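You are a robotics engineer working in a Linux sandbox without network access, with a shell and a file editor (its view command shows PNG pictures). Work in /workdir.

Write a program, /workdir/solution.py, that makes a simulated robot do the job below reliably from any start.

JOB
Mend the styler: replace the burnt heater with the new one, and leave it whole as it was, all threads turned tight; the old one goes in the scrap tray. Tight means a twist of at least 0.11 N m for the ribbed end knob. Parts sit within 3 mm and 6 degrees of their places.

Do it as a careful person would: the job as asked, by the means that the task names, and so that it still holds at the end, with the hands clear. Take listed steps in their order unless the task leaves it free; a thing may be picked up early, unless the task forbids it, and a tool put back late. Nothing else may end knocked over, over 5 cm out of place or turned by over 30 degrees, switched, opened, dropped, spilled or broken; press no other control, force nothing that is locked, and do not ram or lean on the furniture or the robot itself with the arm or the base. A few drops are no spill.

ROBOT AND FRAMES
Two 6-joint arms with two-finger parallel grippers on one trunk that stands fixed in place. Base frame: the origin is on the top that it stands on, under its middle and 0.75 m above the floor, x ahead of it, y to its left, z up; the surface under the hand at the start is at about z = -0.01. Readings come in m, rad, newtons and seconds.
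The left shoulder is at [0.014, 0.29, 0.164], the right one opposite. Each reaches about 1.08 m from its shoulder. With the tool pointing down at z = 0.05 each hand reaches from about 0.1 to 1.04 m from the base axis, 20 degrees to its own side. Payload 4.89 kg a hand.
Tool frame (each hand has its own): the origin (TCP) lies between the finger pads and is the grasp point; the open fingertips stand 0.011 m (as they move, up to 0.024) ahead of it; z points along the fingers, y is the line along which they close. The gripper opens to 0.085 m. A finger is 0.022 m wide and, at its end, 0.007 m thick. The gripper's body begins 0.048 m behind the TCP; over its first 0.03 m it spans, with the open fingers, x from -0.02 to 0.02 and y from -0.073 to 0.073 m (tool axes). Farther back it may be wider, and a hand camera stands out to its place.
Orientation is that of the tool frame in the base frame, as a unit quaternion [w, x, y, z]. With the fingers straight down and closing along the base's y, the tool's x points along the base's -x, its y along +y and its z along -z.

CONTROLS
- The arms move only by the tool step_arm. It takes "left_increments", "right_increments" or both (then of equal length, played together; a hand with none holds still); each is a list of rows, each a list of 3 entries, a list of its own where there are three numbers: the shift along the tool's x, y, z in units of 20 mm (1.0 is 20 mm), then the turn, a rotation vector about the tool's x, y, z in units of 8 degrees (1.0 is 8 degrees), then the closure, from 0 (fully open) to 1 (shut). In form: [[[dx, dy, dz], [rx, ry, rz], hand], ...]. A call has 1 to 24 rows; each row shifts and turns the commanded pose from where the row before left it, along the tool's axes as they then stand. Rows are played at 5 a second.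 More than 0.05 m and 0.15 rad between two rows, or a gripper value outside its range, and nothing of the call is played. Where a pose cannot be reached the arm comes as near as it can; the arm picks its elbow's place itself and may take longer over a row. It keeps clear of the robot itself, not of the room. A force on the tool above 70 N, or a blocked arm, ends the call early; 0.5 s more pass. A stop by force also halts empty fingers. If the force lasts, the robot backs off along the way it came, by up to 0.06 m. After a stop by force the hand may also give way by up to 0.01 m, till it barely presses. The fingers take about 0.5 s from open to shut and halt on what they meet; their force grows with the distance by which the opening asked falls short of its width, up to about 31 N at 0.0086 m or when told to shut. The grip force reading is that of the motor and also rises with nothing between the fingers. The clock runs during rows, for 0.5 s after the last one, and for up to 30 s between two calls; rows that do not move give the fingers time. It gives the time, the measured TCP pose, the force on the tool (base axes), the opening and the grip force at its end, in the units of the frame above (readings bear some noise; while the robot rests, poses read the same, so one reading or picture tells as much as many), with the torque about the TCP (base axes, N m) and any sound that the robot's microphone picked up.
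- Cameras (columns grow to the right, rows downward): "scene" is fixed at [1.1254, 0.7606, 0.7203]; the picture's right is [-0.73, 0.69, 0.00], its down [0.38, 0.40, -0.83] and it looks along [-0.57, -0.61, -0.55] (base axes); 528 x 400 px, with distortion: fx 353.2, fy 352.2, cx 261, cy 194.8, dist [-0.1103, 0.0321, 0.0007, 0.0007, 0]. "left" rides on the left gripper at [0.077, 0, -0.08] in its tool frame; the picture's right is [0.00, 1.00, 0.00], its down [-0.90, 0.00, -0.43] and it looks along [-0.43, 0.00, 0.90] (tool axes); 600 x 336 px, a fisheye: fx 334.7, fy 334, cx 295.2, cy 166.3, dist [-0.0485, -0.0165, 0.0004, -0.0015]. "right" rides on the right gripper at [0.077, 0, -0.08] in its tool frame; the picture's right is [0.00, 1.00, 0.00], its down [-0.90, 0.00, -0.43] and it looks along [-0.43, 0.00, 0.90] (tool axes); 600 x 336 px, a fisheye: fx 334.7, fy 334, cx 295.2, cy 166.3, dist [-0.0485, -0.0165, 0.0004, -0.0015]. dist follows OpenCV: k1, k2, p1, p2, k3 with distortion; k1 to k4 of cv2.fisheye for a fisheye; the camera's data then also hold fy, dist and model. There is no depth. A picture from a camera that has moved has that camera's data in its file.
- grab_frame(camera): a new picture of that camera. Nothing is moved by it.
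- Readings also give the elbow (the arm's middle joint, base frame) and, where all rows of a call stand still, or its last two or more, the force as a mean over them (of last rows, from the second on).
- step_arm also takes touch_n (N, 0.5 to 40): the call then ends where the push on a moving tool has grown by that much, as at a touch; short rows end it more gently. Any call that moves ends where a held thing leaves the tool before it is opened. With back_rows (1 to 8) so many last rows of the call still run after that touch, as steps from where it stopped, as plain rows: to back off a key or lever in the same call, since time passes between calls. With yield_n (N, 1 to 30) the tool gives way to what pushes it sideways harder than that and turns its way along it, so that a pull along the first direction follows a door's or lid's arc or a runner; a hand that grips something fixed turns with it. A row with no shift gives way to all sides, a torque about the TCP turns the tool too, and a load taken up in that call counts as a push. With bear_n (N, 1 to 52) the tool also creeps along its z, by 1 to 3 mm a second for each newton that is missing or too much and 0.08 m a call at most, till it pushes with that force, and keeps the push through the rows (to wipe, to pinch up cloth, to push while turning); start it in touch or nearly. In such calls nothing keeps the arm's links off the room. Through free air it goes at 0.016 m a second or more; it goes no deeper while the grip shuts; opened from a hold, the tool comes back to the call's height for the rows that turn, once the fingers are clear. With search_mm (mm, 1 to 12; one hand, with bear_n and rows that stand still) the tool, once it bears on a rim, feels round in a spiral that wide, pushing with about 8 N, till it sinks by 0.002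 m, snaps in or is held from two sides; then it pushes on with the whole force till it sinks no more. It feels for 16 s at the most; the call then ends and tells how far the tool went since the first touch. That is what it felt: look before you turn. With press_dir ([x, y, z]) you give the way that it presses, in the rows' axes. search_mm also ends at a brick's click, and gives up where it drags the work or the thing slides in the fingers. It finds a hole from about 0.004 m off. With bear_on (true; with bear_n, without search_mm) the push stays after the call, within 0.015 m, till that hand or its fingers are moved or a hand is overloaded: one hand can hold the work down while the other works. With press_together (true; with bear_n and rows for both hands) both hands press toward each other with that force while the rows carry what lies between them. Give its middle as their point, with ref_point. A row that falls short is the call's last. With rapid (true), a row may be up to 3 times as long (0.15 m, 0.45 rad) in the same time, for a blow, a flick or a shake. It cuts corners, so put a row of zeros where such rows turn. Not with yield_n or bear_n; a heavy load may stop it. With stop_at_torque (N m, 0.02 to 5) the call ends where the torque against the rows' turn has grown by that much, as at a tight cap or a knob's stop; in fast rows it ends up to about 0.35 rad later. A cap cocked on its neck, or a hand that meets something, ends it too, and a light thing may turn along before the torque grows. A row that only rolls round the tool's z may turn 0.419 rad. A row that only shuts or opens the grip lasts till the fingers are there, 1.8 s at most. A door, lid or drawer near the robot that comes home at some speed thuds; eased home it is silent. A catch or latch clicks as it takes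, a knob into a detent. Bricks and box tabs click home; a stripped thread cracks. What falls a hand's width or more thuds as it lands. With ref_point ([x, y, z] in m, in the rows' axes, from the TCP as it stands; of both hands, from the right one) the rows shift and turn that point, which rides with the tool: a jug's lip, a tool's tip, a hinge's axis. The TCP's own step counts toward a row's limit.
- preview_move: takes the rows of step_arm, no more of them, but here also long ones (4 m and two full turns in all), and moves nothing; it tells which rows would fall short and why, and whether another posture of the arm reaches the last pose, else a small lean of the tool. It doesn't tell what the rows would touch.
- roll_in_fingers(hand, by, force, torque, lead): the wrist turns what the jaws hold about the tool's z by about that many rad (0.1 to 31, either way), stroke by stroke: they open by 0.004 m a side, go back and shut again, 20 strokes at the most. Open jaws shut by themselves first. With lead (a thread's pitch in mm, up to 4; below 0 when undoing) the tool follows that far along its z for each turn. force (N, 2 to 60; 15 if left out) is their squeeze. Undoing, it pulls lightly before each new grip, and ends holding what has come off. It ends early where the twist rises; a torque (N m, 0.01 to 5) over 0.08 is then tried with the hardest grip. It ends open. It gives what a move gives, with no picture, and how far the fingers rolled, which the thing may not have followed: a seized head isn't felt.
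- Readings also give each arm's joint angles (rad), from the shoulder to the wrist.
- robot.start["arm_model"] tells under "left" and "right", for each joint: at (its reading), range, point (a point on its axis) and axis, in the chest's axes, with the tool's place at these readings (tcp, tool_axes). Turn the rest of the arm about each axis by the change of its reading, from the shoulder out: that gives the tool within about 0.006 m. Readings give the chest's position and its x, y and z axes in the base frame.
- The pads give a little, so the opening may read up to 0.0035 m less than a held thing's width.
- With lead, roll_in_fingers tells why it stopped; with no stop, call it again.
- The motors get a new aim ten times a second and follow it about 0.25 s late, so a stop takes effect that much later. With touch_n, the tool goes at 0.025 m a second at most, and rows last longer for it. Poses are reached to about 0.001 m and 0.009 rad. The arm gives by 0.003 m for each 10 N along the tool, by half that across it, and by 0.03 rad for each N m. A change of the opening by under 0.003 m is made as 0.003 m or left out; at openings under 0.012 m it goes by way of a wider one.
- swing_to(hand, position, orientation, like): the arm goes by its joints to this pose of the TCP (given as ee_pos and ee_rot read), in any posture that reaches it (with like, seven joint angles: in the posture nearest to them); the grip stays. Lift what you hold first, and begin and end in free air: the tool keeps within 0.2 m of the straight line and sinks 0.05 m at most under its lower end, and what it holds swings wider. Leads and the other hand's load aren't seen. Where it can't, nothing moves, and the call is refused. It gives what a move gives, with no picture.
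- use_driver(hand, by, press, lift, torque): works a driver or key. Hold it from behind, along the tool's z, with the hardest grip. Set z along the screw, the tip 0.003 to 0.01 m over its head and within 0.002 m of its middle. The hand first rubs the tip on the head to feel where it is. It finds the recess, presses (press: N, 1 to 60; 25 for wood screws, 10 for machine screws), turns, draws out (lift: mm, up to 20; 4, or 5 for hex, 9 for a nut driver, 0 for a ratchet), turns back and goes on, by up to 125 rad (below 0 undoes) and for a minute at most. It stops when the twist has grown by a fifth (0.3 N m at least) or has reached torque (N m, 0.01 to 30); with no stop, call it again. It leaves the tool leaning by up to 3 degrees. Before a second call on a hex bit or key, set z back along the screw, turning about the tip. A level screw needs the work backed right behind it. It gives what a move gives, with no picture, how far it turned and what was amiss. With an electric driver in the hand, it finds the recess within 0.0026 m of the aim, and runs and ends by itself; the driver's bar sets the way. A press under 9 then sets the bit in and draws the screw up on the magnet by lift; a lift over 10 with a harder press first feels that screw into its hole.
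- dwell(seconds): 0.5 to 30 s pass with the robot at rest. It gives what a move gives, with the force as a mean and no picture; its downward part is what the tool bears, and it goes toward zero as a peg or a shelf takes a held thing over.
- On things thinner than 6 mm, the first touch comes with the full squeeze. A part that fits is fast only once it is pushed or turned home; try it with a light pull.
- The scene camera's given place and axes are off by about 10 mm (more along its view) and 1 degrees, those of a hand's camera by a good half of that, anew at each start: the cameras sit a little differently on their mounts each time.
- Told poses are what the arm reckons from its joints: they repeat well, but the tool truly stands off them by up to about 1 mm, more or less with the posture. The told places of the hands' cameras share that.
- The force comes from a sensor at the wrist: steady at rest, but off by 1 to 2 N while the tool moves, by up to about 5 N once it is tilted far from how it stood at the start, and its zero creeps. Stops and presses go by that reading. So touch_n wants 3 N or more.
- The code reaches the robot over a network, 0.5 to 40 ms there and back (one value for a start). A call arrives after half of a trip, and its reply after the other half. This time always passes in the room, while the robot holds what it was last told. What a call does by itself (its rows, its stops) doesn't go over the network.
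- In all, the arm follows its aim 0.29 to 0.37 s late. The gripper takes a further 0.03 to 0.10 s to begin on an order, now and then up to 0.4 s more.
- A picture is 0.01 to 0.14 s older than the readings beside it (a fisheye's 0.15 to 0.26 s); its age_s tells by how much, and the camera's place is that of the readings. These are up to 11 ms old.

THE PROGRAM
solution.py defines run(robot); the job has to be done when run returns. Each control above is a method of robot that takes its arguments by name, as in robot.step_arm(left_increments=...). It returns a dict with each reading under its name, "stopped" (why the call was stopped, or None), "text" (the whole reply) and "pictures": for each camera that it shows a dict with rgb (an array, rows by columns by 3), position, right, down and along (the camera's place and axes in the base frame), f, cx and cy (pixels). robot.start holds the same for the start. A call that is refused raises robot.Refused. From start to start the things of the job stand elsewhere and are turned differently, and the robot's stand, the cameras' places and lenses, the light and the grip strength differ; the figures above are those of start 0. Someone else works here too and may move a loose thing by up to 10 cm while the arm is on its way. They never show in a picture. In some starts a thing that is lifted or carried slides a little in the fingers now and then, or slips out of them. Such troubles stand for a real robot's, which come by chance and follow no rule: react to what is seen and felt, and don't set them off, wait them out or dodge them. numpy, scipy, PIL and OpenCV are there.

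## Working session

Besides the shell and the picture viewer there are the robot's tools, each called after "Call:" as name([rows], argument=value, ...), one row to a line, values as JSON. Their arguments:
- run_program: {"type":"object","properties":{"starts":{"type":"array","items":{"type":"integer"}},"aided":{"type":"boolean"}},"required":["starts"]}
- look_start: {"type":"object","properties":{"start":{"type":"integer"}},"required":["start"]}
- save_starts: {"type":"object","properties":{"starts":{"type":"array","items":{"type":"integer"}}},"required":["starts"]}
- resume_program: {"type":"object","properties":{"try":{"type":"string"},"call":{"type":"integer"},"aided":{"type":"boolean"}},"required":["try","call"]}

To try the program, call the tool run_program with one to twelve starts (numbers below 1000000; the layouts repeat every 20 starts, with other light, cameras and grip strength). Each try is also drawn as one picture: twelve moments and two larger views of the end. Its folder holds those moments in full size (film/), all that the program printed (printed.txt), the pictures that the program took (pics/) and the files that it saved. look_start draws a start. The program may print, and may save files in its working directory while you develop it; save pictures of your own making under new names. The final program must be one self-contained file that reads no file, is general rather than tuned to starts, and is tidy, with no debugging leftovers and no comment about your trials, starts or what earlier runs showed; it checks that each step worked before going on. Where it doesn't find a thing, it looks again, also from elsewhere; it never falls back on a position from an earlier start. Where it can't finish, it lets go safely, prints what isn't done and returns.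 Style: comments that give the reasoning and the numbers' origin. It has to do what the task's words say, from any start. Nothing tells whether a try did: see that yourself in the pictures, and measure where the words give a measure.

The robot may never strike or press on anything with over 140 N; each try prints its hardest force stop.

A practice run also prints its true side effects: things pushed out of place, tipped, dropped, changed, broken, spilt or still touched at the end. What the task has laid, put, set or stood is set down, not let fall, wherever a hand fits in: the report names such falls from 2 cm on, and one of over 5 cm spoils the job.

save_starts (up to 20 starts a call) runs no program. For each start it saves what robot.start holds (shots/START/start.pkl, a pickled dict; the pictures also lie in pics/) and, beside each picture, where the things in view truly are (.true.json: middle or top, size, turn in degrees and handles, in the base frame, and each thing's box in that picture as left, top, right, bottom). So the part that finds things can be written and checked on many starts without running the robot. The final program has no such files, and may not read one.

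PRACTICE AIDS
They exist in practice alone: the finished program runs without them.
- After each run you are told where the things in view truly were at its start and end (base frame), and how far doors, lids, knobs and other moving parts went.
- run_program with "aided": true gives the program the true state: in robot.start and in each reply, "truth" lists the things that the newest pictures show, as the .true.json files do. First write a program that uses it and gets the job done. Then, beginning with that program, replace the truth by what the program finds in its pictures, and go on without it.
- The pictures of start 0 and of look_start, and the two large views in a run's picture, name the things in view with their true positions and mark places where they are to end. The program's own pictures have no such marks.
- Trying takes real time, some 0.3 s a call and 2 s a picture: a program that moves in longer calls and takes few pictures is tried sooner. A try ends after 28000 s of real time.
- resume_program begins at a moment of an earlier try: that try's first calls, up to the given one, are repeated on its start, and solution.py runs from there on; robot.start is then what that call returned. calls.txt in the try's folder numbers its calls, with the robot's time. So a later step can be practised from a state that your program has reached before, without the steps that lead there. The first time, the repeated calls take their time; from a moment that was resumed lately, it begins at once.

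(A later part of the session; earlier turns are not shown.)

View /tmp/a.png

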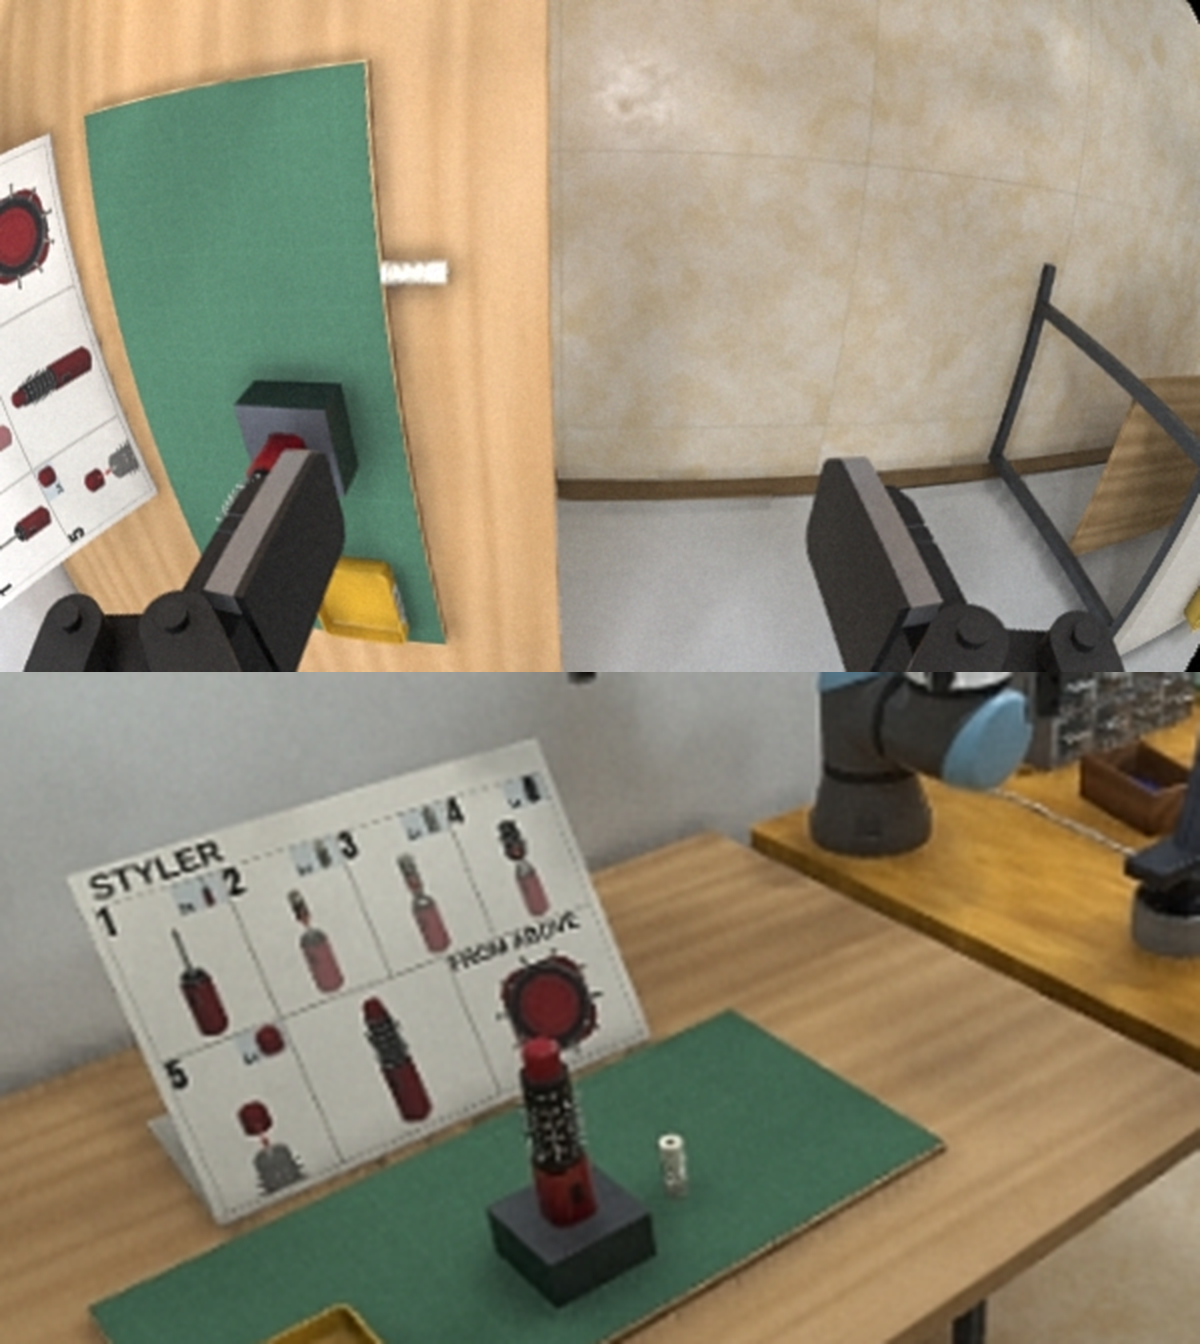

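```bash
mkdir -p /workdir/dev; cd /workdir; cat > dev/lib0.py <<'EOF'
import numpy as np, cv2, pickle, time
from scipy.spatial.transform import Rotation as Rot

def quat2R(q): return Rot.from_quat([q[1],q[2],q[3],q[0]]).as_matrix()
def R2quat(R):
    q=Rot.from_matrix(R).as_quat(); return [float(q[3]),float(q[0]),float(q[1]),float(q[2])]
def Rz(a): return Rot.from_rotvec([0,0,a]).as_matrix()
def Ry(a): return Rot.from_rotvec([0,a,0]).as_matrix()
def Rx(a): return Rot.from_rotvec([a,0,0]).as_matrix()
DOWN=np.diag([-1.,1.,-1.])
def down(yaw=0.,pitch=0.):
    # pitch>0: fingers lean toward +x (before the yaw)
    return Rz(np.radians(yaw))@Ry(-np.radians(pitch))@DOWN

class Arm:
    def __init__(s,robot,side):
        s.robot=robot; s.side=side; s.last=robot.start; s.hand=0.0; s.n=0
    @property
    def p(s): return np.array(s.last[s.side+'_ee_pos'])
    @property
    def R(s): return quat2R(s.last[s.side+'_ee_rot'])
    @property
    def width(s): return s.last[s.side+'_width']
    @property
    def F(s): return np.array(s.last[s.side+'_contact_force'])
    @property
    def T(s): return np.array(s.last[s.side+'_ft_torque'])
    def rows(s,p,R,step=0.04,turn=0.14,p0=None,R0=None):
        p0=s.p if p0 is None else p0; R0=s.R if R0 is None else R0
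        rv=Rot.from_matrix(R0.T@R).as_rotvec()
        n=int(max(1,np.ceil(np.linalg.norm(p-p0)/step),np.ceil(np.linalg.norm(rv)/turn)))
        out=[];Rc=R0
        for i in range(n):
            d=Rc.T@((p-p0)/n)
            out.append([list(map(float,d/0.02)),list(map(float,rv/n/np.radians(8))),float(s.hand)])
            Rc=Rc@Rot.from_rotvec(rv/n).as_matrix()
        return out
    def play(s,rows,**kw):
        for i in range(0,len(rows),24):
            s.last=s.robot.step_arm(**{s.side+'_increments':rows[i:i+24]},**kw)
            if s.last['stopped']: break
        return s.last
    def go(s,p,R=None,step=0.04,turn=0.14,**kw):
        p=np.array(p,float); R=s.R if R is None else R
        r=s.play(s.rows(p,R,step,turn),**kw)
        print('go',s.side,np.round(p,4),'err',np.round((s.p-p)*1000,1),'ang',round(np.degrees(Rot.from_matrix(s.R.T@R).magnitude()),2),'F',s.F,'T',s.T,'w',s.width,'stop',r['stopped'],'t',r['clock'])
        return r
    def grip(s,h):
        s.hand=h
        r=s.play([[[0,0,0],[0,0,0],float(h)]])
        print('grip',h,'w',s.width,'gf',s.last[s.side+'_grip_force'],'F',s.F,'T',s.T)
        return r
    def snap(s,name,cam=None):
        cam=cam or s.side
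        r=s.robot.grab_frame(camera=cam)
        pic=r['pictures'][cam]
        cv2.imwrite(name+'.png',pic['rgb'][:,:,::-1])
        pickle.dump((pic,{k:v for k,v in r.items() if k!='pictures'},s.p,s.R),open(name+'.pkl','wb'))
        return pic
    def cam_at(s,target,dist,R):
        # TCP place that puts target on the camera's axis at dist
        along=R@np.array([-0.43,0,0.903]); c=np.array(target)-dist*along
        return c-R@np.array([0.077,0,-0.08])
EOF
cat > dev/e1.py <<'EOF'
def run(robot):
    L=Arm(robot,'left'); Rr=Arm(robot,'right')
    print(robot.start.get('truth'))
    r=L.go([0.55,0.1,0.35],down())
    print(r['text']); print(r.keys(), r['pictures'].keys())
    # leaflet
    R=down(-90,30)
    for i,(x,z) in enumerate([(0.84,0.16),(0.70,0.16),(0.60,0.16),(0.84,0.07),(0.66,0.07)]):
        p=L.cam_at([x,-0.33+(0.16-z)*0.5,z],0.22,R)
        if i==0: L.go([p[0],p[1],0.35],R)
        p[2]=max(p[2],0.13)
        if i==3:
            L.go([L.p[0],L.p[1],0.3],R); L.go([p[0],p[1],0.3],R)
        if i==4:
            L.go([L.p[0],L.p[1],0.3],R); L.go([p[0],p[1],0.3],R)
        print(p)
        L.go(p,R); L.snap(f'leaf{i}')
    L.go([L.p[0],L.p[1],0.3],R)
    R=down(0,0)
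    L.go([0.6,0.0,0.3],R)
    L.go([0.747,-0.005,0.3],R); L.snap('top0')
    L.go([0.747,-0.005,0.23],R); L.snap('top1')
    L.go([0.646,-0.012,0.23],R); L.snap('top2')
    L.go([0.646,-0.012,0.09],R); L.snap('top3')
EOF
cat dev/lib0.py dev/e1.py > solution.py
```

```text
(no output)
```

Call:
run_program(starts=[0], aided=true)

```text
start 0: the program ran to its end; ended at 26 s after 26 calls; force stops 0; side effects: none; picture: runs/002_start0/film.png
truly, at the start (base frame, m): new heater middle [0.646, -0.012, 0.028], turned -33.0 degrees; heat shield middle [0.747, -0.005, 0.133], turned 180.0 degrees; bristle barrel middle [0.747, -0.005, 0.138], turned 180.0 degrees; ribbed end knob middle [0.747, -0.005, 0.184], turned 180.0 degrees; scrap tray top [0.972, 0.0, 0.006], turned 180.0 degrees; styler leaflet middle [0.726, -0.331, 0.123], turned 178.0 degrees; styler handle middle [0.747, -0.005, 0.096], turned 180.0 degrees
truly, at the end (base frame, m): new heater middle [0.646, -0.012, 0.028], turned -33.0 degrees; bristle barrel middle [0.747, -0.005, 0.138], turned 180.0 degrees; ribbed end knob middle [0.747, -0.005, 0.184], turned 180.0 degrees; scrap tray top [0.972, 0.0, 0.006], turned 180.0 degrees; styler handle middle [0.747, -0.005, 0.096], turned 180.0 degrees; green work board middle [0.747, -0.06, 0.019], turned 180.0 degrees; styler leaflet middle [0.726, -0.331, 0.123], turned 178.0 degrees; scrap tray middle [0.972, 0.0, 0.015], turned 180.0 degrees
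ight_ee_rot', 'right_contact_force', 'right_ft_torque', 'right_width', 'right_grip_force', 'right_joint angles', 'right_elbow', "left joints allow a turn about the tool's z of", 'chest position', 'chest axes', 'truth', 'pictures']) dict_keys([])
go left [ 0.84   -0.2554  0.35  ] err [-83.7 102.7   0.8] ang 26.8 F [-0.1 -0.4  0.5] T [0.05 0.02 0.02] w 0.0851 stop None t 4.4
[ 0.84       -0.25542795  0.25396257]
go left [ 0.84   -0.2554  0.254 ] err [-80.1  96.3  88.9] ang 24.97 F [-0.2 -0.9 -0.1] T [0.08 0.   0.01] w 0.0851 stop None t 5.4
[ 0.7        -0.25542795  0.25396257]
go left [ 0.7    -0.2554  0.254 ] err [0.5 0.3 0.4] ang 0.36 F [ 0.6 -1.   0.4] T [ 0.12  0.1  -0.04] w 0.0851 stop None t 6.9
[ 0.6        -0.25542795  0.25396257]
go left [ 0.6    -0.2554  0.254 ] err [ 4.7  0.7 -0.4] ang 0.3 F [ 1.6 -0.8 -0.6] T [ 0.04  0.19 -0.12] w 0.0851 stop None t 8.2
go left [ 0.6047 -0.2547  0.3   ] err [ 1.4 -1.4 -9.2] ang 0.3 F [  9.6  -5.  -18. ] T [-0.4   0.05 -0.32] w 0.084 stop None t 9.3
go left [ 0.84   -0.2104  0.3   ] err [-101.4  -16.6    5.2] ang 0.51 F [ 0.8 -0.6 -0.1] T [ 0.04  0.14 -0.07] w 0.0851 stop None t 10.9
[ 0.84       -0.21042795  0.16396257]
go left [ 0.84   -0.2104  0.164 ] err [-76.5 -10.4 101.8] ang 0.59 F [ 0.6 -0.6 -0.1] T [ 0.02  0.11 -0.04] w 0.0851 stop None t 12.0
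go left [ 0.7635 -0.2208  0.3   ] err [ -0.9   0.3 -28.4] ang 0.91 F [ 0.5 -0.5  0. ] T [ 0.05  0.07 -0.07] w 0.0851 stop None t 12.9
go left [ 0.66   -0.2104  0.3   ] err [-0.2  0.4  0.5] ang 0.36 F [ 0.8 -0.2 -0.1] T [ 0.01  0.12 -0.06] w 0.0851 stop None t 14.3
[ 0.66       -0.21042795  0.16396257]
go left [ 0.66   -0.2104  0.164 ] err [-0.1 -0.3 -0.1] ang 0.34 F [ 0.7 -0.6 -0.4] T [ 0.01  0.12 -0.06] w 0.0851 stop None t 15.8
go left [ 0.6599 -0.2107  0.3   ] err [ 0.7  0.3 -0.4] ang 0.47 F [ 0.9 -0.5 -0.1] T [ 0.03  0.16 -0.07] w 0.0851 stop None t 17.3
go left [0.6 0.  0.3] err [-1.3  0.1  0.8] ang 0.43 F [-0.3 -0.1  0.2] T [ 0.03 -0.05  0.  ] w 0.0851 stop None t 20.4
go left [ 0.747 -0.005  0.3  ] err [ 0.3 -0.2 -0.8] ang 0.28 F [ 0.2 -0.1  0.4] T [0.02 0.04 0.02] w 0.0851 stop None t 21.9
go left [ 0.747 -0.005  0.23 ] err [0.4 0.  0.2] ang 0.16 F [-0.3 -0.4  0.5] T [ 0.05 -0.03  0.02] w 0.0851 stop None t 23.0
go left [ 0.646 -0.012  0.23 ] err [-0.4  0.8  0. ] ang 0.2 F [ 0.2 -0.3  0.1] T [0.05 0.05 0.01] w 0.0851 stop None t 24.4
go left [ 0.646 -0.012  0.09 ] err [ 0.   0.7 -0.2] ang 0.51 F [ 0.1 -0.5  0.4] T [0.08 0.01 0.02] w 0.0851 stop None t 25.9
```

```bash
cd /workdir; ls runs/002_start0 runs/002_start0/*/; head -c 4500 runs/002_start0/printed.txt; cat runs/002_start0/calls.txt | head; python3 -c "
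from PIL import Image
import glob
fs=['leaf0','leaf1','leaf3','leaf4','top0','top1','top2','top3']
W=Image.new('RGB',(1800,1008*2))
for j,f in enumerate(fs):
    p=glob.glob(f'runs/002_start0/**/{f}.png',recursive=True)[0]
    W.paste(Image.open(p).resize((900,504),Image.LANCZOS),((j%2)*900,(j//2)*504))
W.save('/tmp/a.png')
"
```

```text
runs/002_start0:
calls.txt
film
film.png
leaf0.pkl
leaf0.png
leaf1.pkl
leaf1.png
leaf2.pkl
leaf2.png
leaf3.pkl
leaf3.png
leaf4.pkl
leaf4.png
pics
printed.txt
solution.py
top0.pkl
top0.png
top1.pkl
top1.png
top2.pkl
top2.png
top3.pkl
top3.png

runs/002_start0/film/:
00_0s.png
01_0s.png
02_5s.png
03_5s.png
04_11s.png
05_11s.png
06_17s.png
07_17s.png
08_23s.png
09_23s.png
10_26s.png
11_26s.png

runs/002_start0/pics/:
000_left.json
000_left.png
000_right.json
000_right.png
000_scene.json
000_scene.png
005_left.json
005_left.png
007_left.json
007_left.png
009_left.json
009_left.png
014_left.json
014_left.png
018_left.json
018_left.png
023_left.json
023_left.png
026_left.json
026_left.png
028_left.json
028_left.png
030_left.json
030_left.png
[{'name': 'new heater', 'centre': [0.646, -0.012, 0.028], 'size': [0.018, 0.017, 0.052], 'yaw': -33.0, 'tilt': 0, 'foot_top_z': [0.002, 0.054]}, {'name': 'heat shield', 'centre': [0.747, -0.005, 0.133], 'size': [0.026, 0.026, 0.06], 'yaw': 180.0, 'tilt': 0, 'foot_top_z': [0.103, 0.163]}, {'name': 'bristle barrel', 'centre': [0.747, -0.005, 0.138], 'size': [0.046, 0.043, 0.07], 'yaw': 180.0, 'tilt': 0, 'foot_top_z': [0.103, 0.173]}, {'name': 'ribbed end knob', 'centre': [0.747, -0.005, 0.184], 'size': [0.026, 0.025, 0.022], 'yaw': 180.0, 'tilt': 0, 'foot_top_z': [0.173, 0.195]}, {'name': 'scrap tray', 'top': [0.972, 0.0, 0.006], 'size': [0.114, 0.094], 'yaw': 180.0}, {'name': 'styler leaflet', 'centre': [0.726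, -0.331, 0.123], 'size': [0.42, 0.193, 0.265], 'yaw': 178.0, 'tilt': 0, 'foot_top_z': [-0.01, 0.255]}, {'name': 'styler handle', 'centre': [0.747, -0.005, 0.096], 'size': [0.037, 0.037, 0.181], 'yaw': 180.0, 'tilt': 0, 'foot_top_z': [0.005, 0.186]}]
go left [0.55 0.1  0.35] err [0.  0.  0.2] ang 0.16 F [-0.1  0.  -0.1] T [-0.01 -0.02  0.01] w 0.0851 stop None t 1.5
clock: 1.5
left_ee_pos: [0.55, 0.1, 0.3502]
left_ee_rot: [-0.001, 0.0, 1.0, 0.001]
left_contact_force: [-0.1, 0.0, -0.1]
left_ft_torque: [-0.01, -0.02, 0.01]
left_width: 0.0851
left_grip_force: 0.1
left_joint angles: [0.347, 0.185, 0.0, 1.358, 1.541, 1.571, 0.347]
left_elbow: [0.1311, 0.3869, 0.5821]
right_ee_pos: [0.5581, -0.2531, 0.3714]
right_ee_rot: [0.0, 0.0, 1.0, 0.0]
right_contact_force: [0.3, -0.2, 0.1]
right_ft_torque: [0.03, 0.05, 0.0]
right_width: 0.0851
right_grip_force: 0.1
right_joint angles: [0.066, 0.04, 0.0, 1.468, 1.506, 1.571, 0.066]
right_elbow: [0.0761, -0.4119, 0.5891]
left joints allow a turn about the tool's z of: [3.316, -2.618]
chest position: [0.0001, 0.0, 0.1641]
chest axes: [[1.0, -0.0001, 0.0], [0.0001, 1.0, 0.0], [0.0, 0.0, 1.0]]
dict_keys(['stopped', 'text', 'clock', 'left_ee_pos', 'left_ee_rot', 'left_contact_force', 'left_ft_torque', 'left_width', 'left_grip_force', 'left_joint angles', 'left_elbow', 'right_ee_pos', 'right_ee_rot', 'right_contact_force', 'right_ft_torque', 'right_width', 'right_grip_force', 'right_joint angles', 'right_elbow', "left joints allow a turn about the tool's z of", 'chest position', 'chest axes', 'truth', 'pictures']) dict_keys([])
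go left [ 0.84   -0.2554  0.35  ] err [-83.7 102.7   0.8] ang 26.8 F [-0.1 -0.4  0.5] T [0.05 0.02 0.02] w 0.0851 stop None t 4.4
[ 0.84       -0.25542795  0.25396257]
go left [ 0.84   -0.2554  0.254 ] err [-80.1  96.3  88.9] ang 24.97 F [-0.2 -0.9 -0.1] T [0.08 0.   0.01] w 0.0851 stop None t 5.4
[ 0.7        -0.25542795  0.25396257]
go left [ 0.7    -0.2554  0.254 ] err [0.5 0.3 0.4] ang 0.36 F [ 0.6 -1.   0.4] T [ 0.12  0.1  -0.04] w 0.0851 stop None t 6.9
[ 0.6        -0.25542795  0.25396257]
go left [ 0.6    -0.2554  0.254 ] err [ 4.7  0.7 -0.4] ang 0.3 F [ 1.6 -0.8 -0.6] T [ 0.04  0.19 -0.12] w 0.0851 stop None t 8.2
go left [ 0.6047 -0.2547  0.3   ] err [ 1.4 -1.4 -9.2] ang 0.3 F [  9.6  -5.  -18. ] T [-0.4   0.05 -0.32] w 0.084 stop None t 9.3
go left [ 0.84   -0.2104  0.3   ] err [-101.4  -16.6    5.2] ang 0.51 F [ 0.8 -0.6 -0.1] T [ 0.04  0.14 -0.07] w 0.0851 stop None t 10.9
[ 0.84       -0.21042795  0.16396257]
go left [ 0.84   -0.2104  0.164 ] err [-76.5 -10.4 101.8] ang 0.59 F [ 0.6 -0.6 -0.1] T [ 0.02  0.11 -0.04] w 0.0851 stop None t 12.0
go left [ 0.7635 -0.2208  0.3   ] err [ -0.9   0.3 -28.4] ang 0.91 F [ 0.5 -0.5  0. ] T [ 0.05  0.07 -0.07] w 0.0851 stop None t 12.9
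go left [ 0.66   -0.2104  0.3   ] err [-0.2  0.4  0.5] ang 0.36 F [ 0.8 -0.2 -0.1] T [ 0.01  0.12 -0.06] w 0.0851 stop None t 14.3
[ 0.66       -0.21042795  0.16396257]
go left [ 0.66   -0.2104  0.164 ] err [-0.1 -0.3 -0.1] ang 0.34 F [ 0.7 -0.6 -0.4] T [ 0.01  0.12 -0.06] w 0.0851 stop None t 15.8
go left [ 0.6599 -0.2107  0.3   ] err [ 0.7  0.3 -0.4] ang 0.47 F [ 0.9 -0.5 -0.1] T [ 0.03  0.16 -0.07] w 0.0851 stop None t 17.3
go left [0.6 0.  0.3] err [-1.3  0.1  0.8] ang 0.43 F [-0.3 -0.1  0.2] T [ 0.03 -0.05  0.  ] w 0.0851 stop None t 20.4
go left [ 0.747 -0.005  0.3  ] err [ 0.3 -0.2 -0.8] ang 0.28 F [ 0.2 -0.1  0.4] T [0.02 0.04 0.02] w 0.0851 stop None t 21.9
go left [ 0.747 -0.005  0.23 ] err [0.4 0.  0.2] ang 0.16 F [-0.3 -0.4  0.5] T [ 0.05 -0.03  0.02] w 0.0851 stop None t 23.0
go left [ 0.646 -0.012  0.23 ] err [-0.4  0.8  0. ] ang 0.2 F [ 0.2 -0.3  0.1] T [0.05 0.05 0.01] w 0.0851 stop None t 24.4
go left [ 0.646 -0.012  0.09 ] err [ 0.   0.7 -0.2] ang 0.51 F [ 0.1 -0.1 1.5 s step_arm
2 4.4 s step_arm
3 5.4 s step_arm
4 5.4 s grab_frame
5 6.9 s step_arm
6 6.9 s grab_frame
7 8.2 s step_arm
8 8.2 s grab_frame
9 9.3 s step_arm
10 10.9 s step_arm
```

View /tmp/a.png

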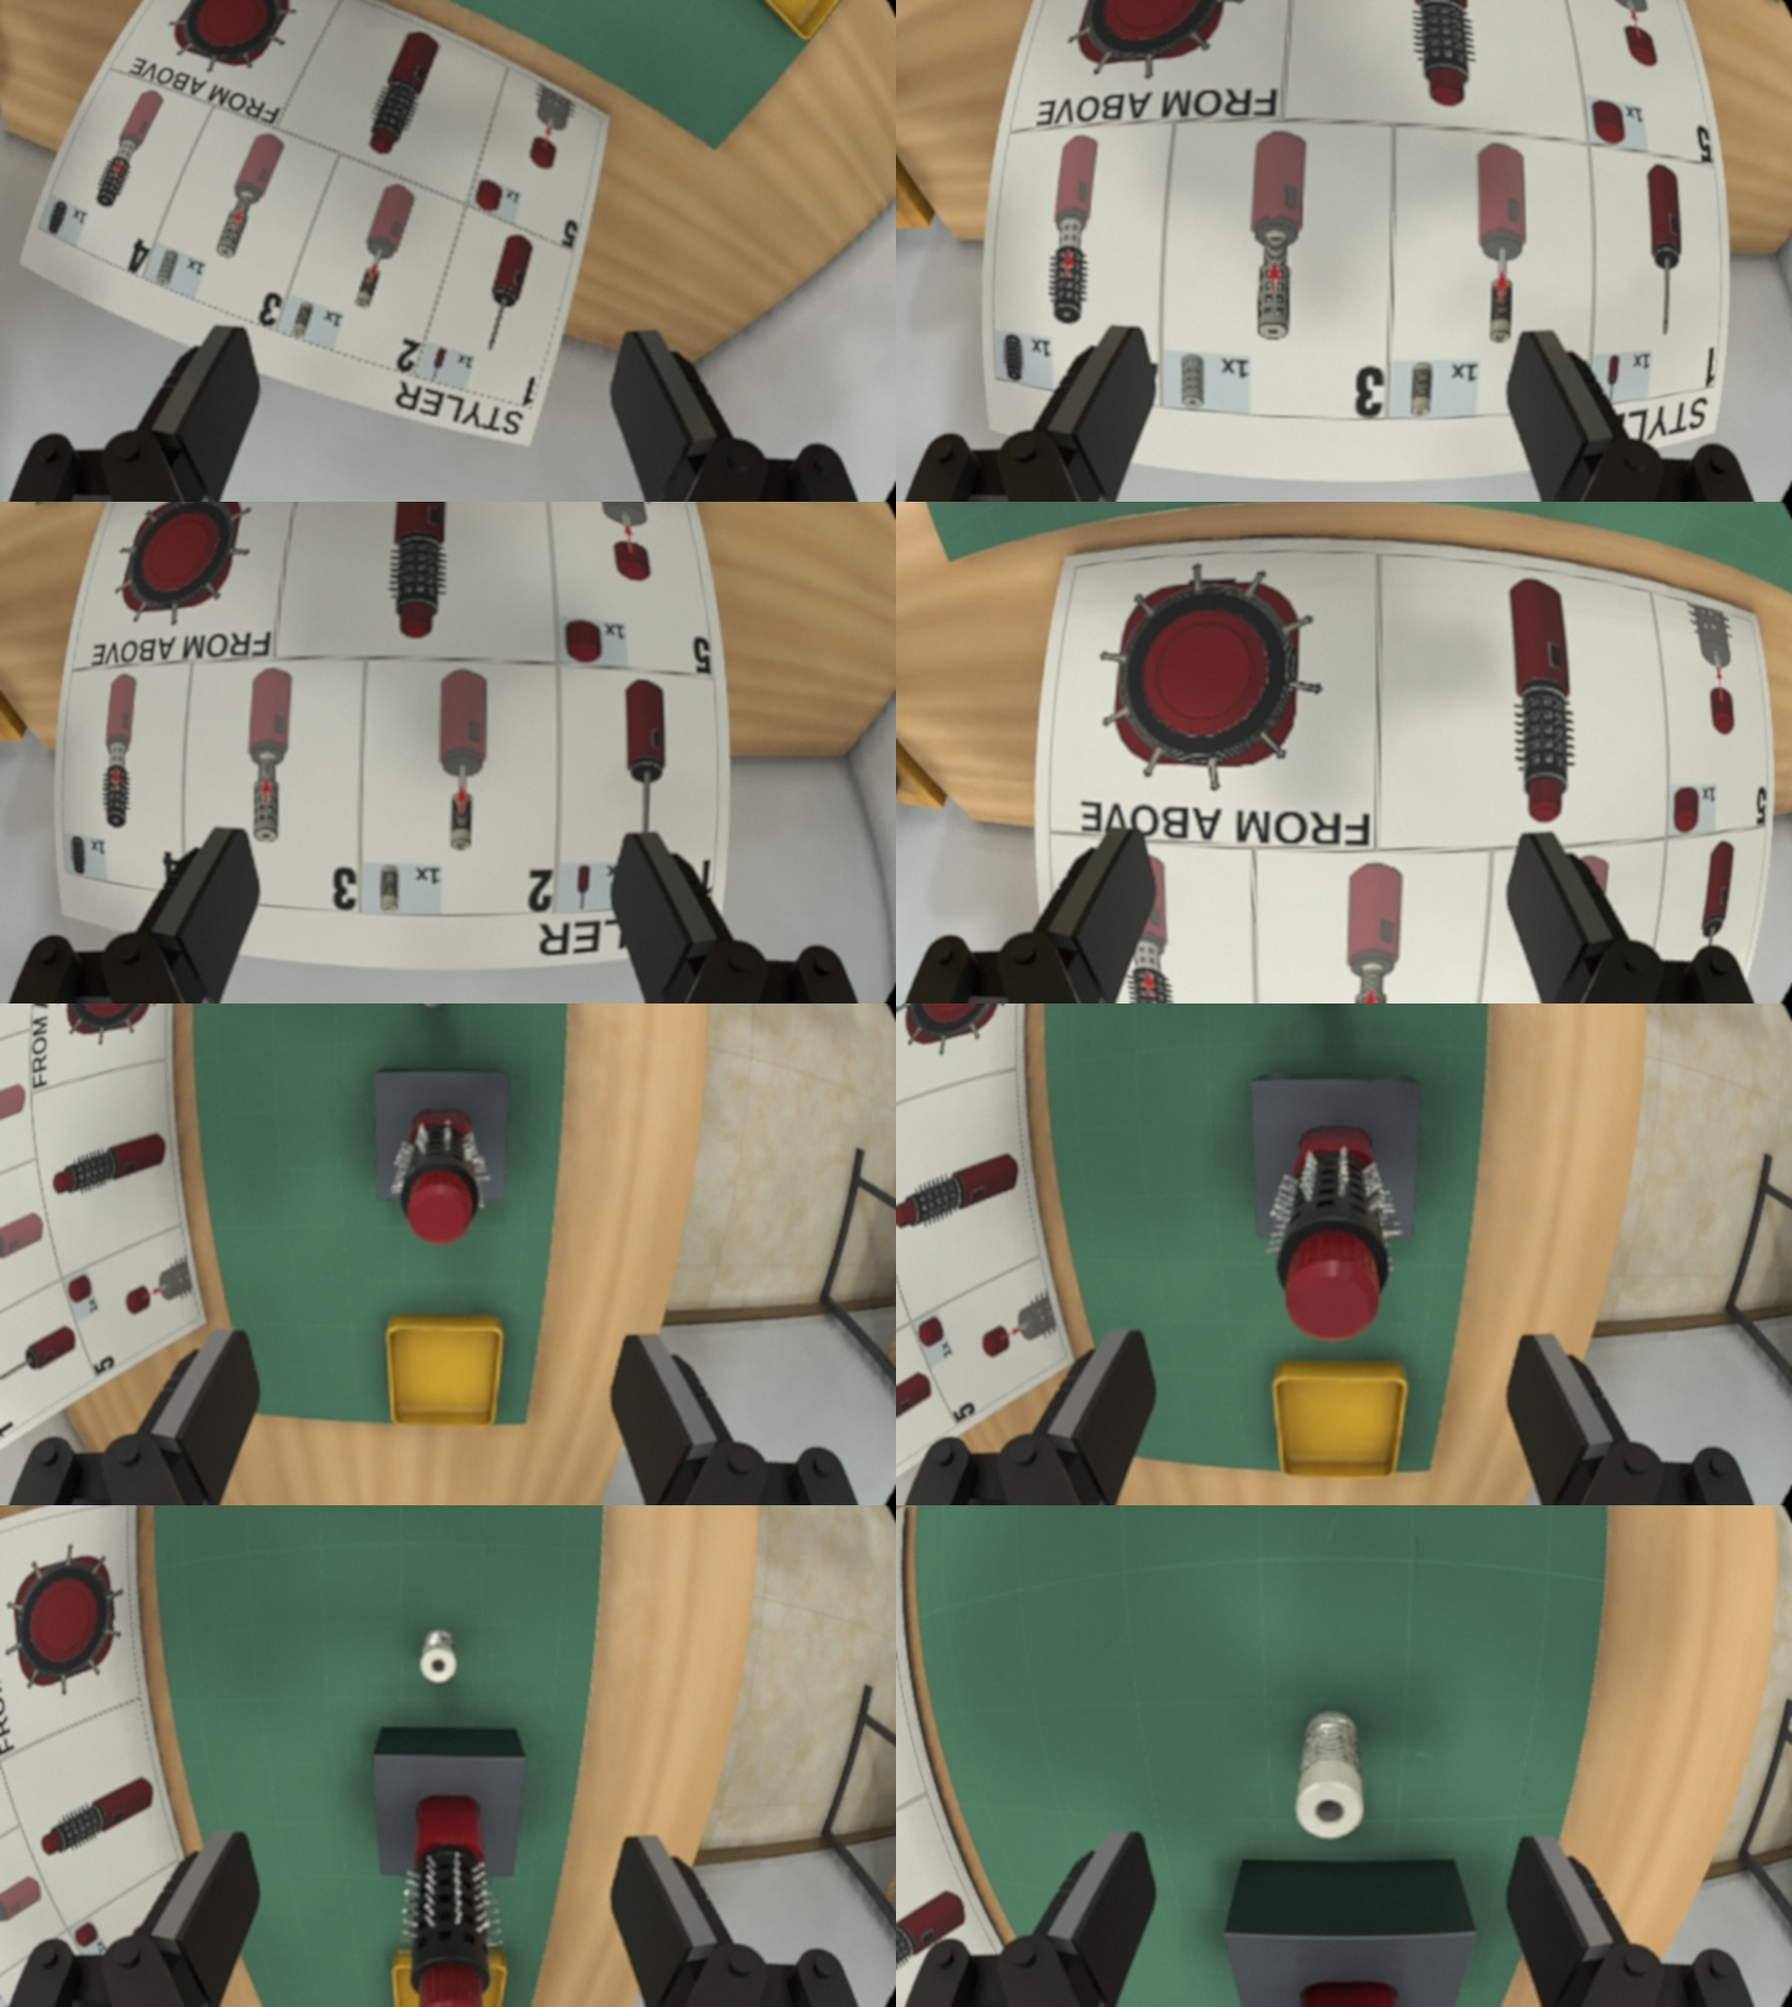

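```bash
cd /workdir; cat > dev/show.py <<'EOF'
import sys,glob
from PIL import Image, ImageDraw
# usage: show.py run cols scale crop(l,t,r,b or -) names...
run,cols,sc,crop=sys.argv[1],int(sys.argv[2]),float(sys.argv[3]),sys.argv[4]
names=sys.argv[5:]
d=sorted(glob.glob(f'/workdir/runs/{run}*'))[0]
fs=[]
for n in names: fs+=sorted(glob.glob(f'{d}/{n}.png'))
ims=[Image.open(f).convert('RGB') for f in fs]
if crop!='-': ims=[i.crop(tuple(map(int,crop.split(',')))) for i in ims]
w,h=int(ims[0].width*sc),int(ims[0].height*sc)
W=Image.new('RGB',(w*cols,h*((len(ims)+cols-1)//cols)))
for j,(i,f) in enumerate(zip(ims,fs)):
    i=i.resize((w,h),Image.LANCZOS); ImageDraw.Draw(i).text((3,3),f.split('/')[-1][:-4],fill=(255,255,0))
    W.paste(i,((j%cols)*w,(j//cols)*h))
W.save('/tmp/a.png'); print(W.size)
EOF
cat >> dev/lib0.py <<'EOF'
def short(r):
    return ' | '.join(l for l in r['text'].split('\n') if not any(k in l for k in ('left_','chest','elbow','joint angles','left joints')))
def tr(r,*names):
    for t in r.get('truth',[]):
        if not names or any(n in t['name'] for n in names): print('   T',t['name'],t.get('centre'),t.get('size'),t.get('yaw'),t.get('tilt'),t.get('foot_top_z'))
EOF
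cat > dev/e2.py <<'EOF'
def run(robot):
    L=Arm(robot,'left'); A=Arm(robot,'right')
    S=np.array([0.747,-0.005,0])
    R=down(-90,55)
    p=L.cam_at(S+[0,0,0.16],0.22,R); print(p)
    L.go([0.62,0.25,0.33],down(-45,25))
    L.go(p+[0,0.05,0.05],R)
    L.go(p,R); L.snap('side0')
    A.go([0.7,-0.1,0.33],down())
    A.go(S+[0,0,0.24],down())
    A.snap('top0')
    A.hand=0.4
    A.go(S+[0,0,0.195],down(),step=0.02)
    A.go(S+[0,0,0.192],down(),step=0.02)
    L.snap('side1')
    A.grip(0.8)
    L.snap('side2'); A.snap('top1')
    for i in range(3):
        r=robot.roll_in_fingers(hand='right',by=-6.28,force=30,lead=-1.5); A.last=r
        print(short(r))
        L.snap(f'side3{i}'); tr(robot.grab_frame(camera='left'),'knob','handle','barrel')
EOF
cat dev/lib0.py dev/e2.py > solution.py
```

```text
(no output)
```

Call:
run_program(starts=[0], aided=true)

```text
start 0: the program ran to its end; ended at 125 s after 22 calls; force stops 0; side effects: none; picture: runs/003_start0/film.png
truly, at the start (base frame, m): new heater middle [0.646, -0.012, 0.028], turned -33.0 degrees; heat shield middle [0.747, -0.005, 0.133], turned 180.0 degrees; bristle barrel middle [0.747, -0.005, 0.138], turned 180.0 degrees; ribbed end knob middle [0.747, -0.005, 0.184], turned 180.0 degrees; scrap tray top [0.972, 0.0, 0.006], turned 180.0 degrees; styler leaflet middle [0.726, -0.331, 0.123], turned 178.0 degrees; styler handle middle [0.747, -0.005, 0.096], turned 180.0 degrees
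truly, at the end (base frame, m): new heater middle [0.646, -0.012, 0.028], turned -33.0 degrees; heat shield middle [0.747, -0.005, 0.133], turned -176.0 degrees; bristle barrel middle [0.747, -0.005, 0.138], turned -175.0 degrees; ribbed end knob middle [0.747, -0.005, 0.186], turned 9.0 degrees; scrap tray top [0.972, 0.0, 0.006], turned 180.0 degrees; styler handle middle [0.747, -0.005, 0.096], turned -176.0 degrees; green work board middle [0.747, -0.06, 0.019], turned 180.0 degrees; scrap tray middle [0.972, 0.0, 0.015], turned 180.0 degrees; styler leaflet middle [0.726, -0.331, 0.123], turned 178.0 degrees
.747  0.1523 0.2636] err [ 0.2  0.3 -0. ] ang 0.31 F [ 1.  -0.2 -0.5] T [-0.07  0.15 -0.13] w 0.0851 stop None t 4.2
go left [0.747  0.1023 0.2136] err [-0.2  0.   0.1] ang 0.33 F [ 1.  -0.4 -0.6] T [-0.06  0.15 -0.13] w 0.0851 stop None t 5.3
go right [ 0.7  -0.1   0.33] err [ 0.1  0.5 -0.5] ang 0.26 F [-0.4  0.   0.3] T [ 0.03 -0.05  0.  ] w 0.0851 stop None t 7.3
go right [ 0.747 -0.005  0.24 ] err [-0.1 -0.1  0.1] ang 0.11 F [-0.2 -0.2  0.1] T [ 0.05 -0.02  0.  ] w 0.0851 stop None t 8.8
go right [ 0.747 -0.005  0.195] err [-0.2  0.   0.9] ang 0.16 F [0.1 0.  0.4] T [0.02 0.02 0.01] w 0.0511 stop None t 10.1
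go right [ 0.747 -0.005  0.192] err [-0.1  0.1 -0.5] ang 0.16 F [0.2 0.2 0.4] T [-0.01  0.04  0.01] w 0.0511 stop None t 11.0
grip 0.8 w 0.0329 gf 30.5 F [-0.3 -0.1  2.8] T [-0.05  0.    0.01]
clock: 60.4 | right_ee_pos: [0.7472, -0.005, 0.1973] | right_ee_rot: [0.001, 0.019, 1.0, -0.002] | right_contact_force: [-0.3, -0.2, 0.2] | right_mean force: [-0.11, -0.14, 0.03] | right_ft_torque: [0.03, -0.04, 0.0] | right_width: 0.0497 | right_grip_force: 0.0 | fingers rolled: -6.283 | strokes: 5
   T bristle barrel [0.747, -0.005, 0.138] [0.046, 0.043, 0.07] -175.0 0 [0.103, 0.173]
   T ribbed end knob [0.747, -0.005, 0.184] [0.026, 0.025, 0.022] 12.0 0 [0.173, 0.195]
   T styler handle [0.747, -0.005, 0.096] [0.037, 0.037, 0.181] -176.0 0 [0.005, 0.186]
clock: 98.6 | right_ee_pos: [0.7473, -0.0056, 0.1981] | right_ee_rot: [0.001, 0.025, 1.0, -0.006] | right_contact_force: [-0.4, 0.1, 0.2] | right_mean force: [-0.16, 0.1, 0.18] | right_ft_torque: [0.0, -0.05, 0.01] | right_width: 0.0388 | right_grip_force: 0.0 | fingers rolled: -6.283 | strokes: 4
   T bristle barrel [0.747, -0.005, 0.138] [0.046, 0.043, 0.07] -175.0 0 [0.103, 0.173]
   T ribbed end knob [0.747, -0.005, 0.185] [0.026, 0.025, 0.022] 11.0 0 [0.174, 0.196]
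   T styler handle [0.747, -0.005, 0.096] [0.037, 0.037, 0.181] -176.0 0 [0.005, 0.186]
clock: 124.9 | right_ee_pos: [0.747, -0.0051, 0.1994] | right_ee_rot: [0.0, 1.0, -0.026, 0.003] | right_contact_force: [0.1, 0.1, 0.2] | right_mean force: [0.04, -0.05, 0.12] | right_ft_torque: [0.0, 0.02, 0.01] | right_width: 0.0388 | right_grip_force: 0.0 | fingers rolled: -6.283 | strokes: 3
   T bristle barrel [0.747, -0.005, 0.138] [0.046, 0.043, 0.07] -175.0 0 [0.103, 0.173]
   T ribbed end knob [0.747, -0.005, 0.186] [0.026, 0.025, 0.022] 9.0 0 [0.175, 0.197]
   T styler handle [0.747, -0.005, 0.096] [0.037, 0.037, 0.181] -176.0 0 [0.005, 0.186]
```

```bash
cd /workdir; python3 dev/show.py 003 2 1.3 - 'side[012]' side32 'top*'
```

```text
(1560, 1308)
```

View /tmp/a.png

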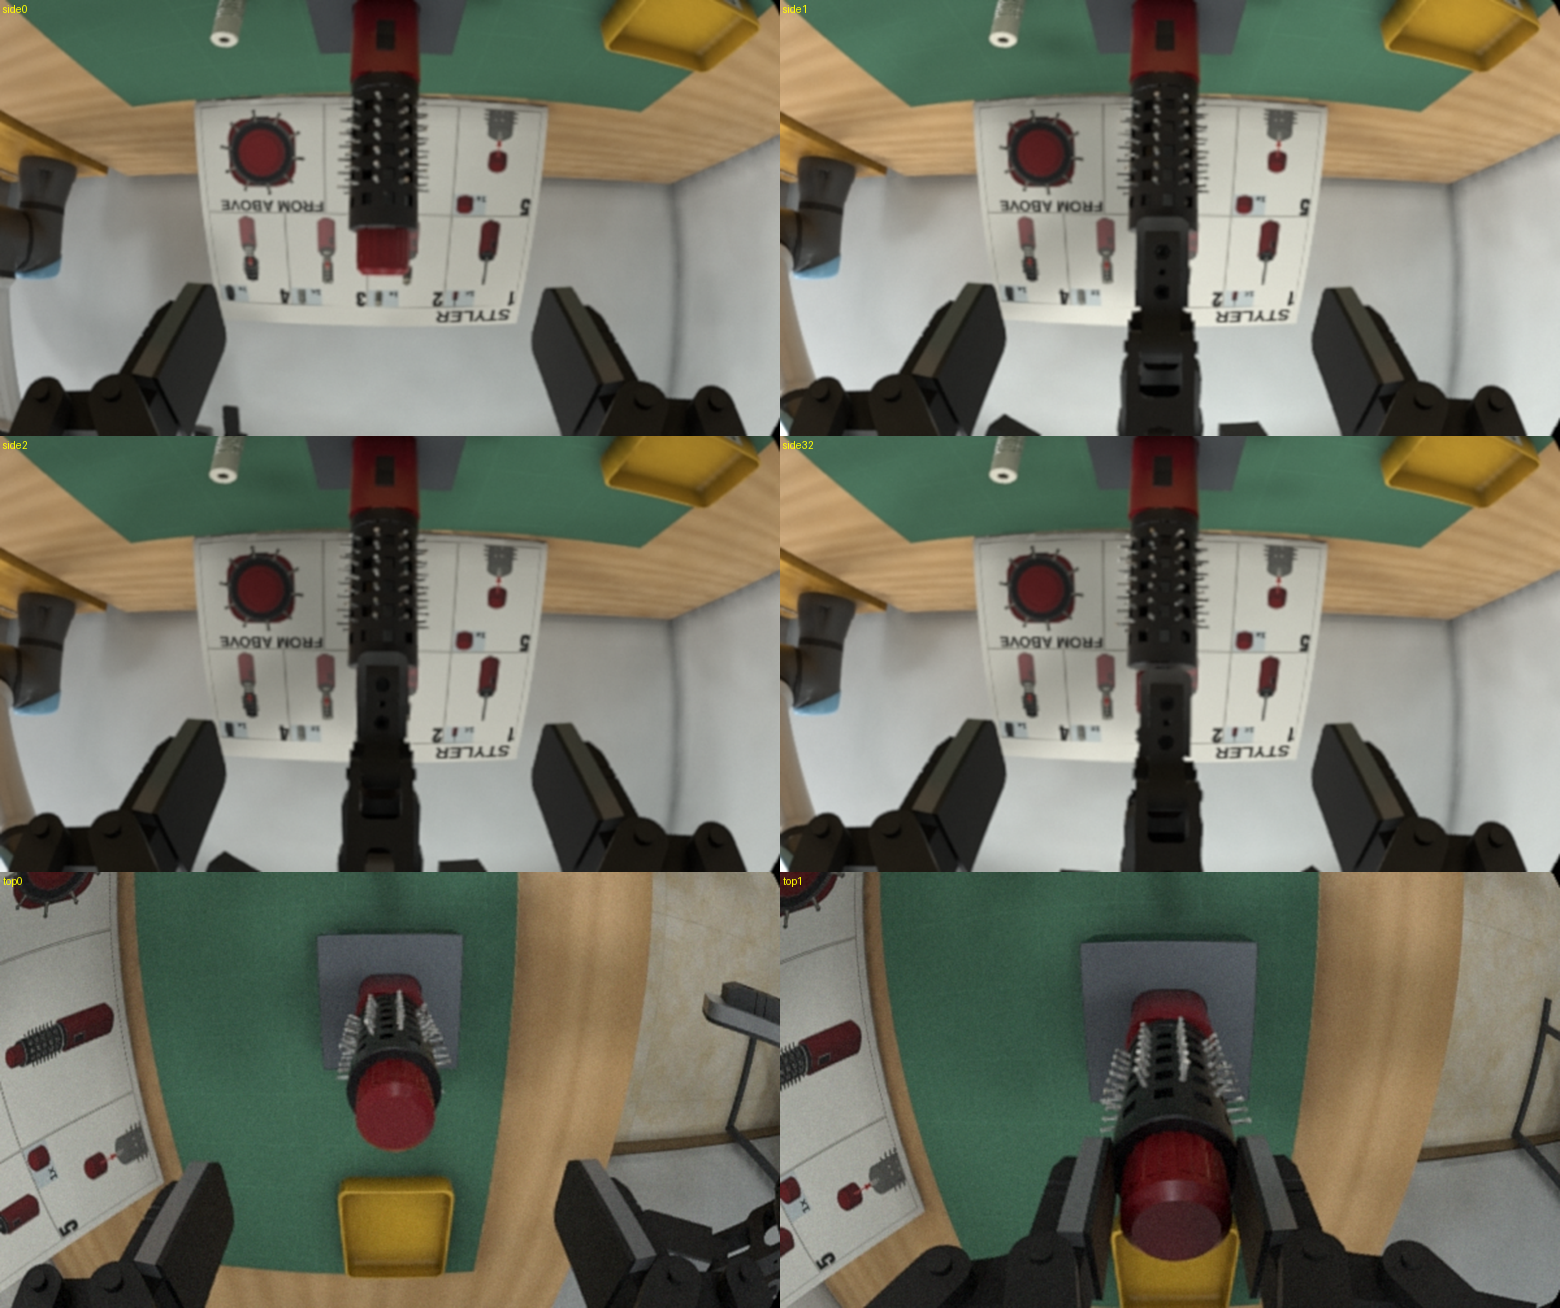

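```bash
cd /workdir; cat > dev/e2.py <<'EOF'
def run(robot):
    L=Arm(robot,'left'); A=Arm(robot,'right')
    S=np.array([0.747,-0.005,0])
    R=down(-90,55)
    p=L.cam_at(S+[0,0,0.16],0.24,R); print(p)
    L.go([0.62,0.25,0.33],down(-45,25))
    L.go(p+[0,0.05,0.05],R)
    L.go(p,R)
    A.go([0.7,-0.1,0.33],down())
    A.go(S+[0,0,0.24],down())
    A.hand=0.5
    A.go(S+[0,0,0.2],down(),step=0.02)
    A.go(S+[0,0,0.199],down(),step=0.02)
    A.grip(0.85)
    A.snap('top1')
    for i in range(3):
        t=time.time()
        r=robot.roll_in_fingers(hand='right',by=-31,force=30,lead=-1.0); A.last=r
        print(short(r), time.time()-t)
        print({k:v for k,v in r.items() if not k.startswith(('left','right','chest','text','truth'))})
        L.snap(f'side3{i}'); tr(robot.grab_frame(camera='left'),'knob','handle','barrel')
        if A.width<0.028: break
EOF
cat dev/lib0.py dev/e2.py > solution.py
```

```text
(no output)
```

Call:
run_program(starts=[0], aided=true)

```text
start 0: the program ran to its end; ended at 208 s after 18 calls; force stops 0; side effects: hb tip is still touched; picture: runs/004_start0/film.png
truly, at the start (base frame, m): new heater middle [0.646, -0.012, 0.028], turned -33.0 degrees; heat shield middle [0.747, -0.005, 0.133], turned 180.0 degrees; bristle barrel middle [0.747, -0.005, 0.138], turned 180.0 degrees; ribbed end knob middle [0.747, -0.005, 0.184], turned 180.0 degrees; scrap tray top [0.972, 0.0, 0.006], turned 180.0 degrees; styler leaflet middle [0.726, -0.331, 0.123], turned 178.0 degrees; styler handle middle [0.747, -0.005, 0.096], turned 180.0 degrees
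truly, at the end (base frame, m): new heater middle [0.646, -0.012, 0.028], turned -33.0 degrees; heat shield middle [0.746, -0.005, 0.133], turned -176.0 degrees; bristle barrel middle [0.747, -0.005, 0.138], turned -175.0 degrees; ribbed end knob middle [0.748, -0.005, 0.195], turned -13.0 degrees; scrap tray top [0.972, 0.0, 0.006], turned 180.0 degrees; styler handle middle [0.747, -0.005, 0.096], turned -177.0 degrees; green work board middle [0.747, -0.06, 0.019], turned 180.0 degrees; scrap tray middle [0.972, 0.0, 0.015], turned 180.0 degrees; styler leaflet middle [0.726, -0.331, 0.123], turned 178.0 degrees
[0.6 0.1 0.3] ang 0.16 F [-0.1 -0.3 -0.1] T [ 0.06 -0.01 -0.01] w 0.0851 stop None t 8.7
go right [ 0.747 -0.005  0.2  ] err [0.  0.8 0.7] ang 0.16 F [-0.3 -0.1  0.3] T [ 0.03 -0.03  0.01] w 0.0427 stop None t 10.0
go right [ 0.747 -0.005  0.199] err [-0.1 -0.6 -0.3] ang 0.26 F [-0.4  0.2  0.2] T [-0.02 -0.05  0.01] w 0.0427 stop None t 10.9
grip 0.85 w 0.0252 gf 30.5 F [-0.3  0.2  0.7] T [0.02 0.03 0.01]
clock: 81.0 | right_ee_pos: [0.7464, -0.0055, 0.2016] | right_ee_rot: [0.004, 0.996, -0.091, -0.008] | right_contact_force: [0.0, 0.0, 0.0] | right_mean force: [-0.06, 0.19, 0.05] | right_ft_torque: [0.02, 0.0, 0.01] | right_width: 0.0381 | right_grip_force: 0.1 | fingers rolled: -15.533 | strokes: 6 113.79563164710999
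{'stopped': None, 'clock': 81.0, 'fingers rolled': -15.533, 'strokes': 6, 'pictures': {}}
   T bristle barrel [0.747, -0.005, 0.138] [0.046, 0.043, 0.07] -176.0 0 [0.103, 0.173]
   T ribbed end knob [0.747, -0.005, 0.186] [0.026, 0.025, 0.022] -11.0 0 [0.175, 0.197]
   T styler handle [0.747, -0.005, 0.096] [0.037, 0.037, 0.181] -176.0 0 [0.005, 0.186]
clock: 146.5 | right_ee_pos: [0.7474, -0.0049, 0.2042] | right_ee_rot: [0.004, 0.995, -0.096, -0.005] | right_contact_force: [0.1, 0.2, 0.2] | right_mean force: [0.08, 0.43, 0.14] | right_ft_torque: [-0.03, 0.02, 0.0] | right_width: 0.0381 | right_grip_force: 0.1 | fingers rolled: -12.566 | strokes: 5 90.92588186264038
{'stopped': None, 'clock': 146.5, 'fingers rolled': -12.566, 'strokes': 5, 'pictures': {}}
   T bristle barrel [0.746, -0.005, 0.138] [0.046, 0.043, 0.07] -176.0 0 [0.103, 0.173]
   T ribbed end knob [0.747, -0.005, 0.188] [0.026, 0.025, 0.022] -11.0 0 [0.177, 0.199]
   T styler handle [0.747, -0.005, 0.096] [0.037, 0.037, 0.181] -177.0 0 [0.005, 0.186]
clock: 207.5 | right_ee_pos: [0.7473, -0.0047, 0.2117] | right_ee_rot: [0.002, 0.995, -0.104, 0.004] | right_contact_force: [0.3, 0.0, 0.4] | right_ft_torque: [-0.01, 0.09, -0.02] | right_width: 0.0252 | right_grip_force: 31.1 | fingers rolled: -12.566 | strokes: 5 | stopped: it has come off its thread and is still held 98.91391634941101
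{'stopped': 'it has come off its thread and is still held', 'clock': 207.5, 'fingers rolled': -12.566, 'strokes': 5, 'pictures': {}}
   T bristle barrel [0.747, -0.005, 0.138] [0.046, 0.043, 0.07] -175.0 0 [0.103, 0.173]
   T ribbed end knob [0.748, -0.005, 0.195] [0.026, 0.025, 0.022] -13.0 1 [0.184, 0.207]
   T styler handle [0.747, -0.005, 0.096] [0.037, 0.037, 0.181] -177.0 0 [0.005, 0.186]
```

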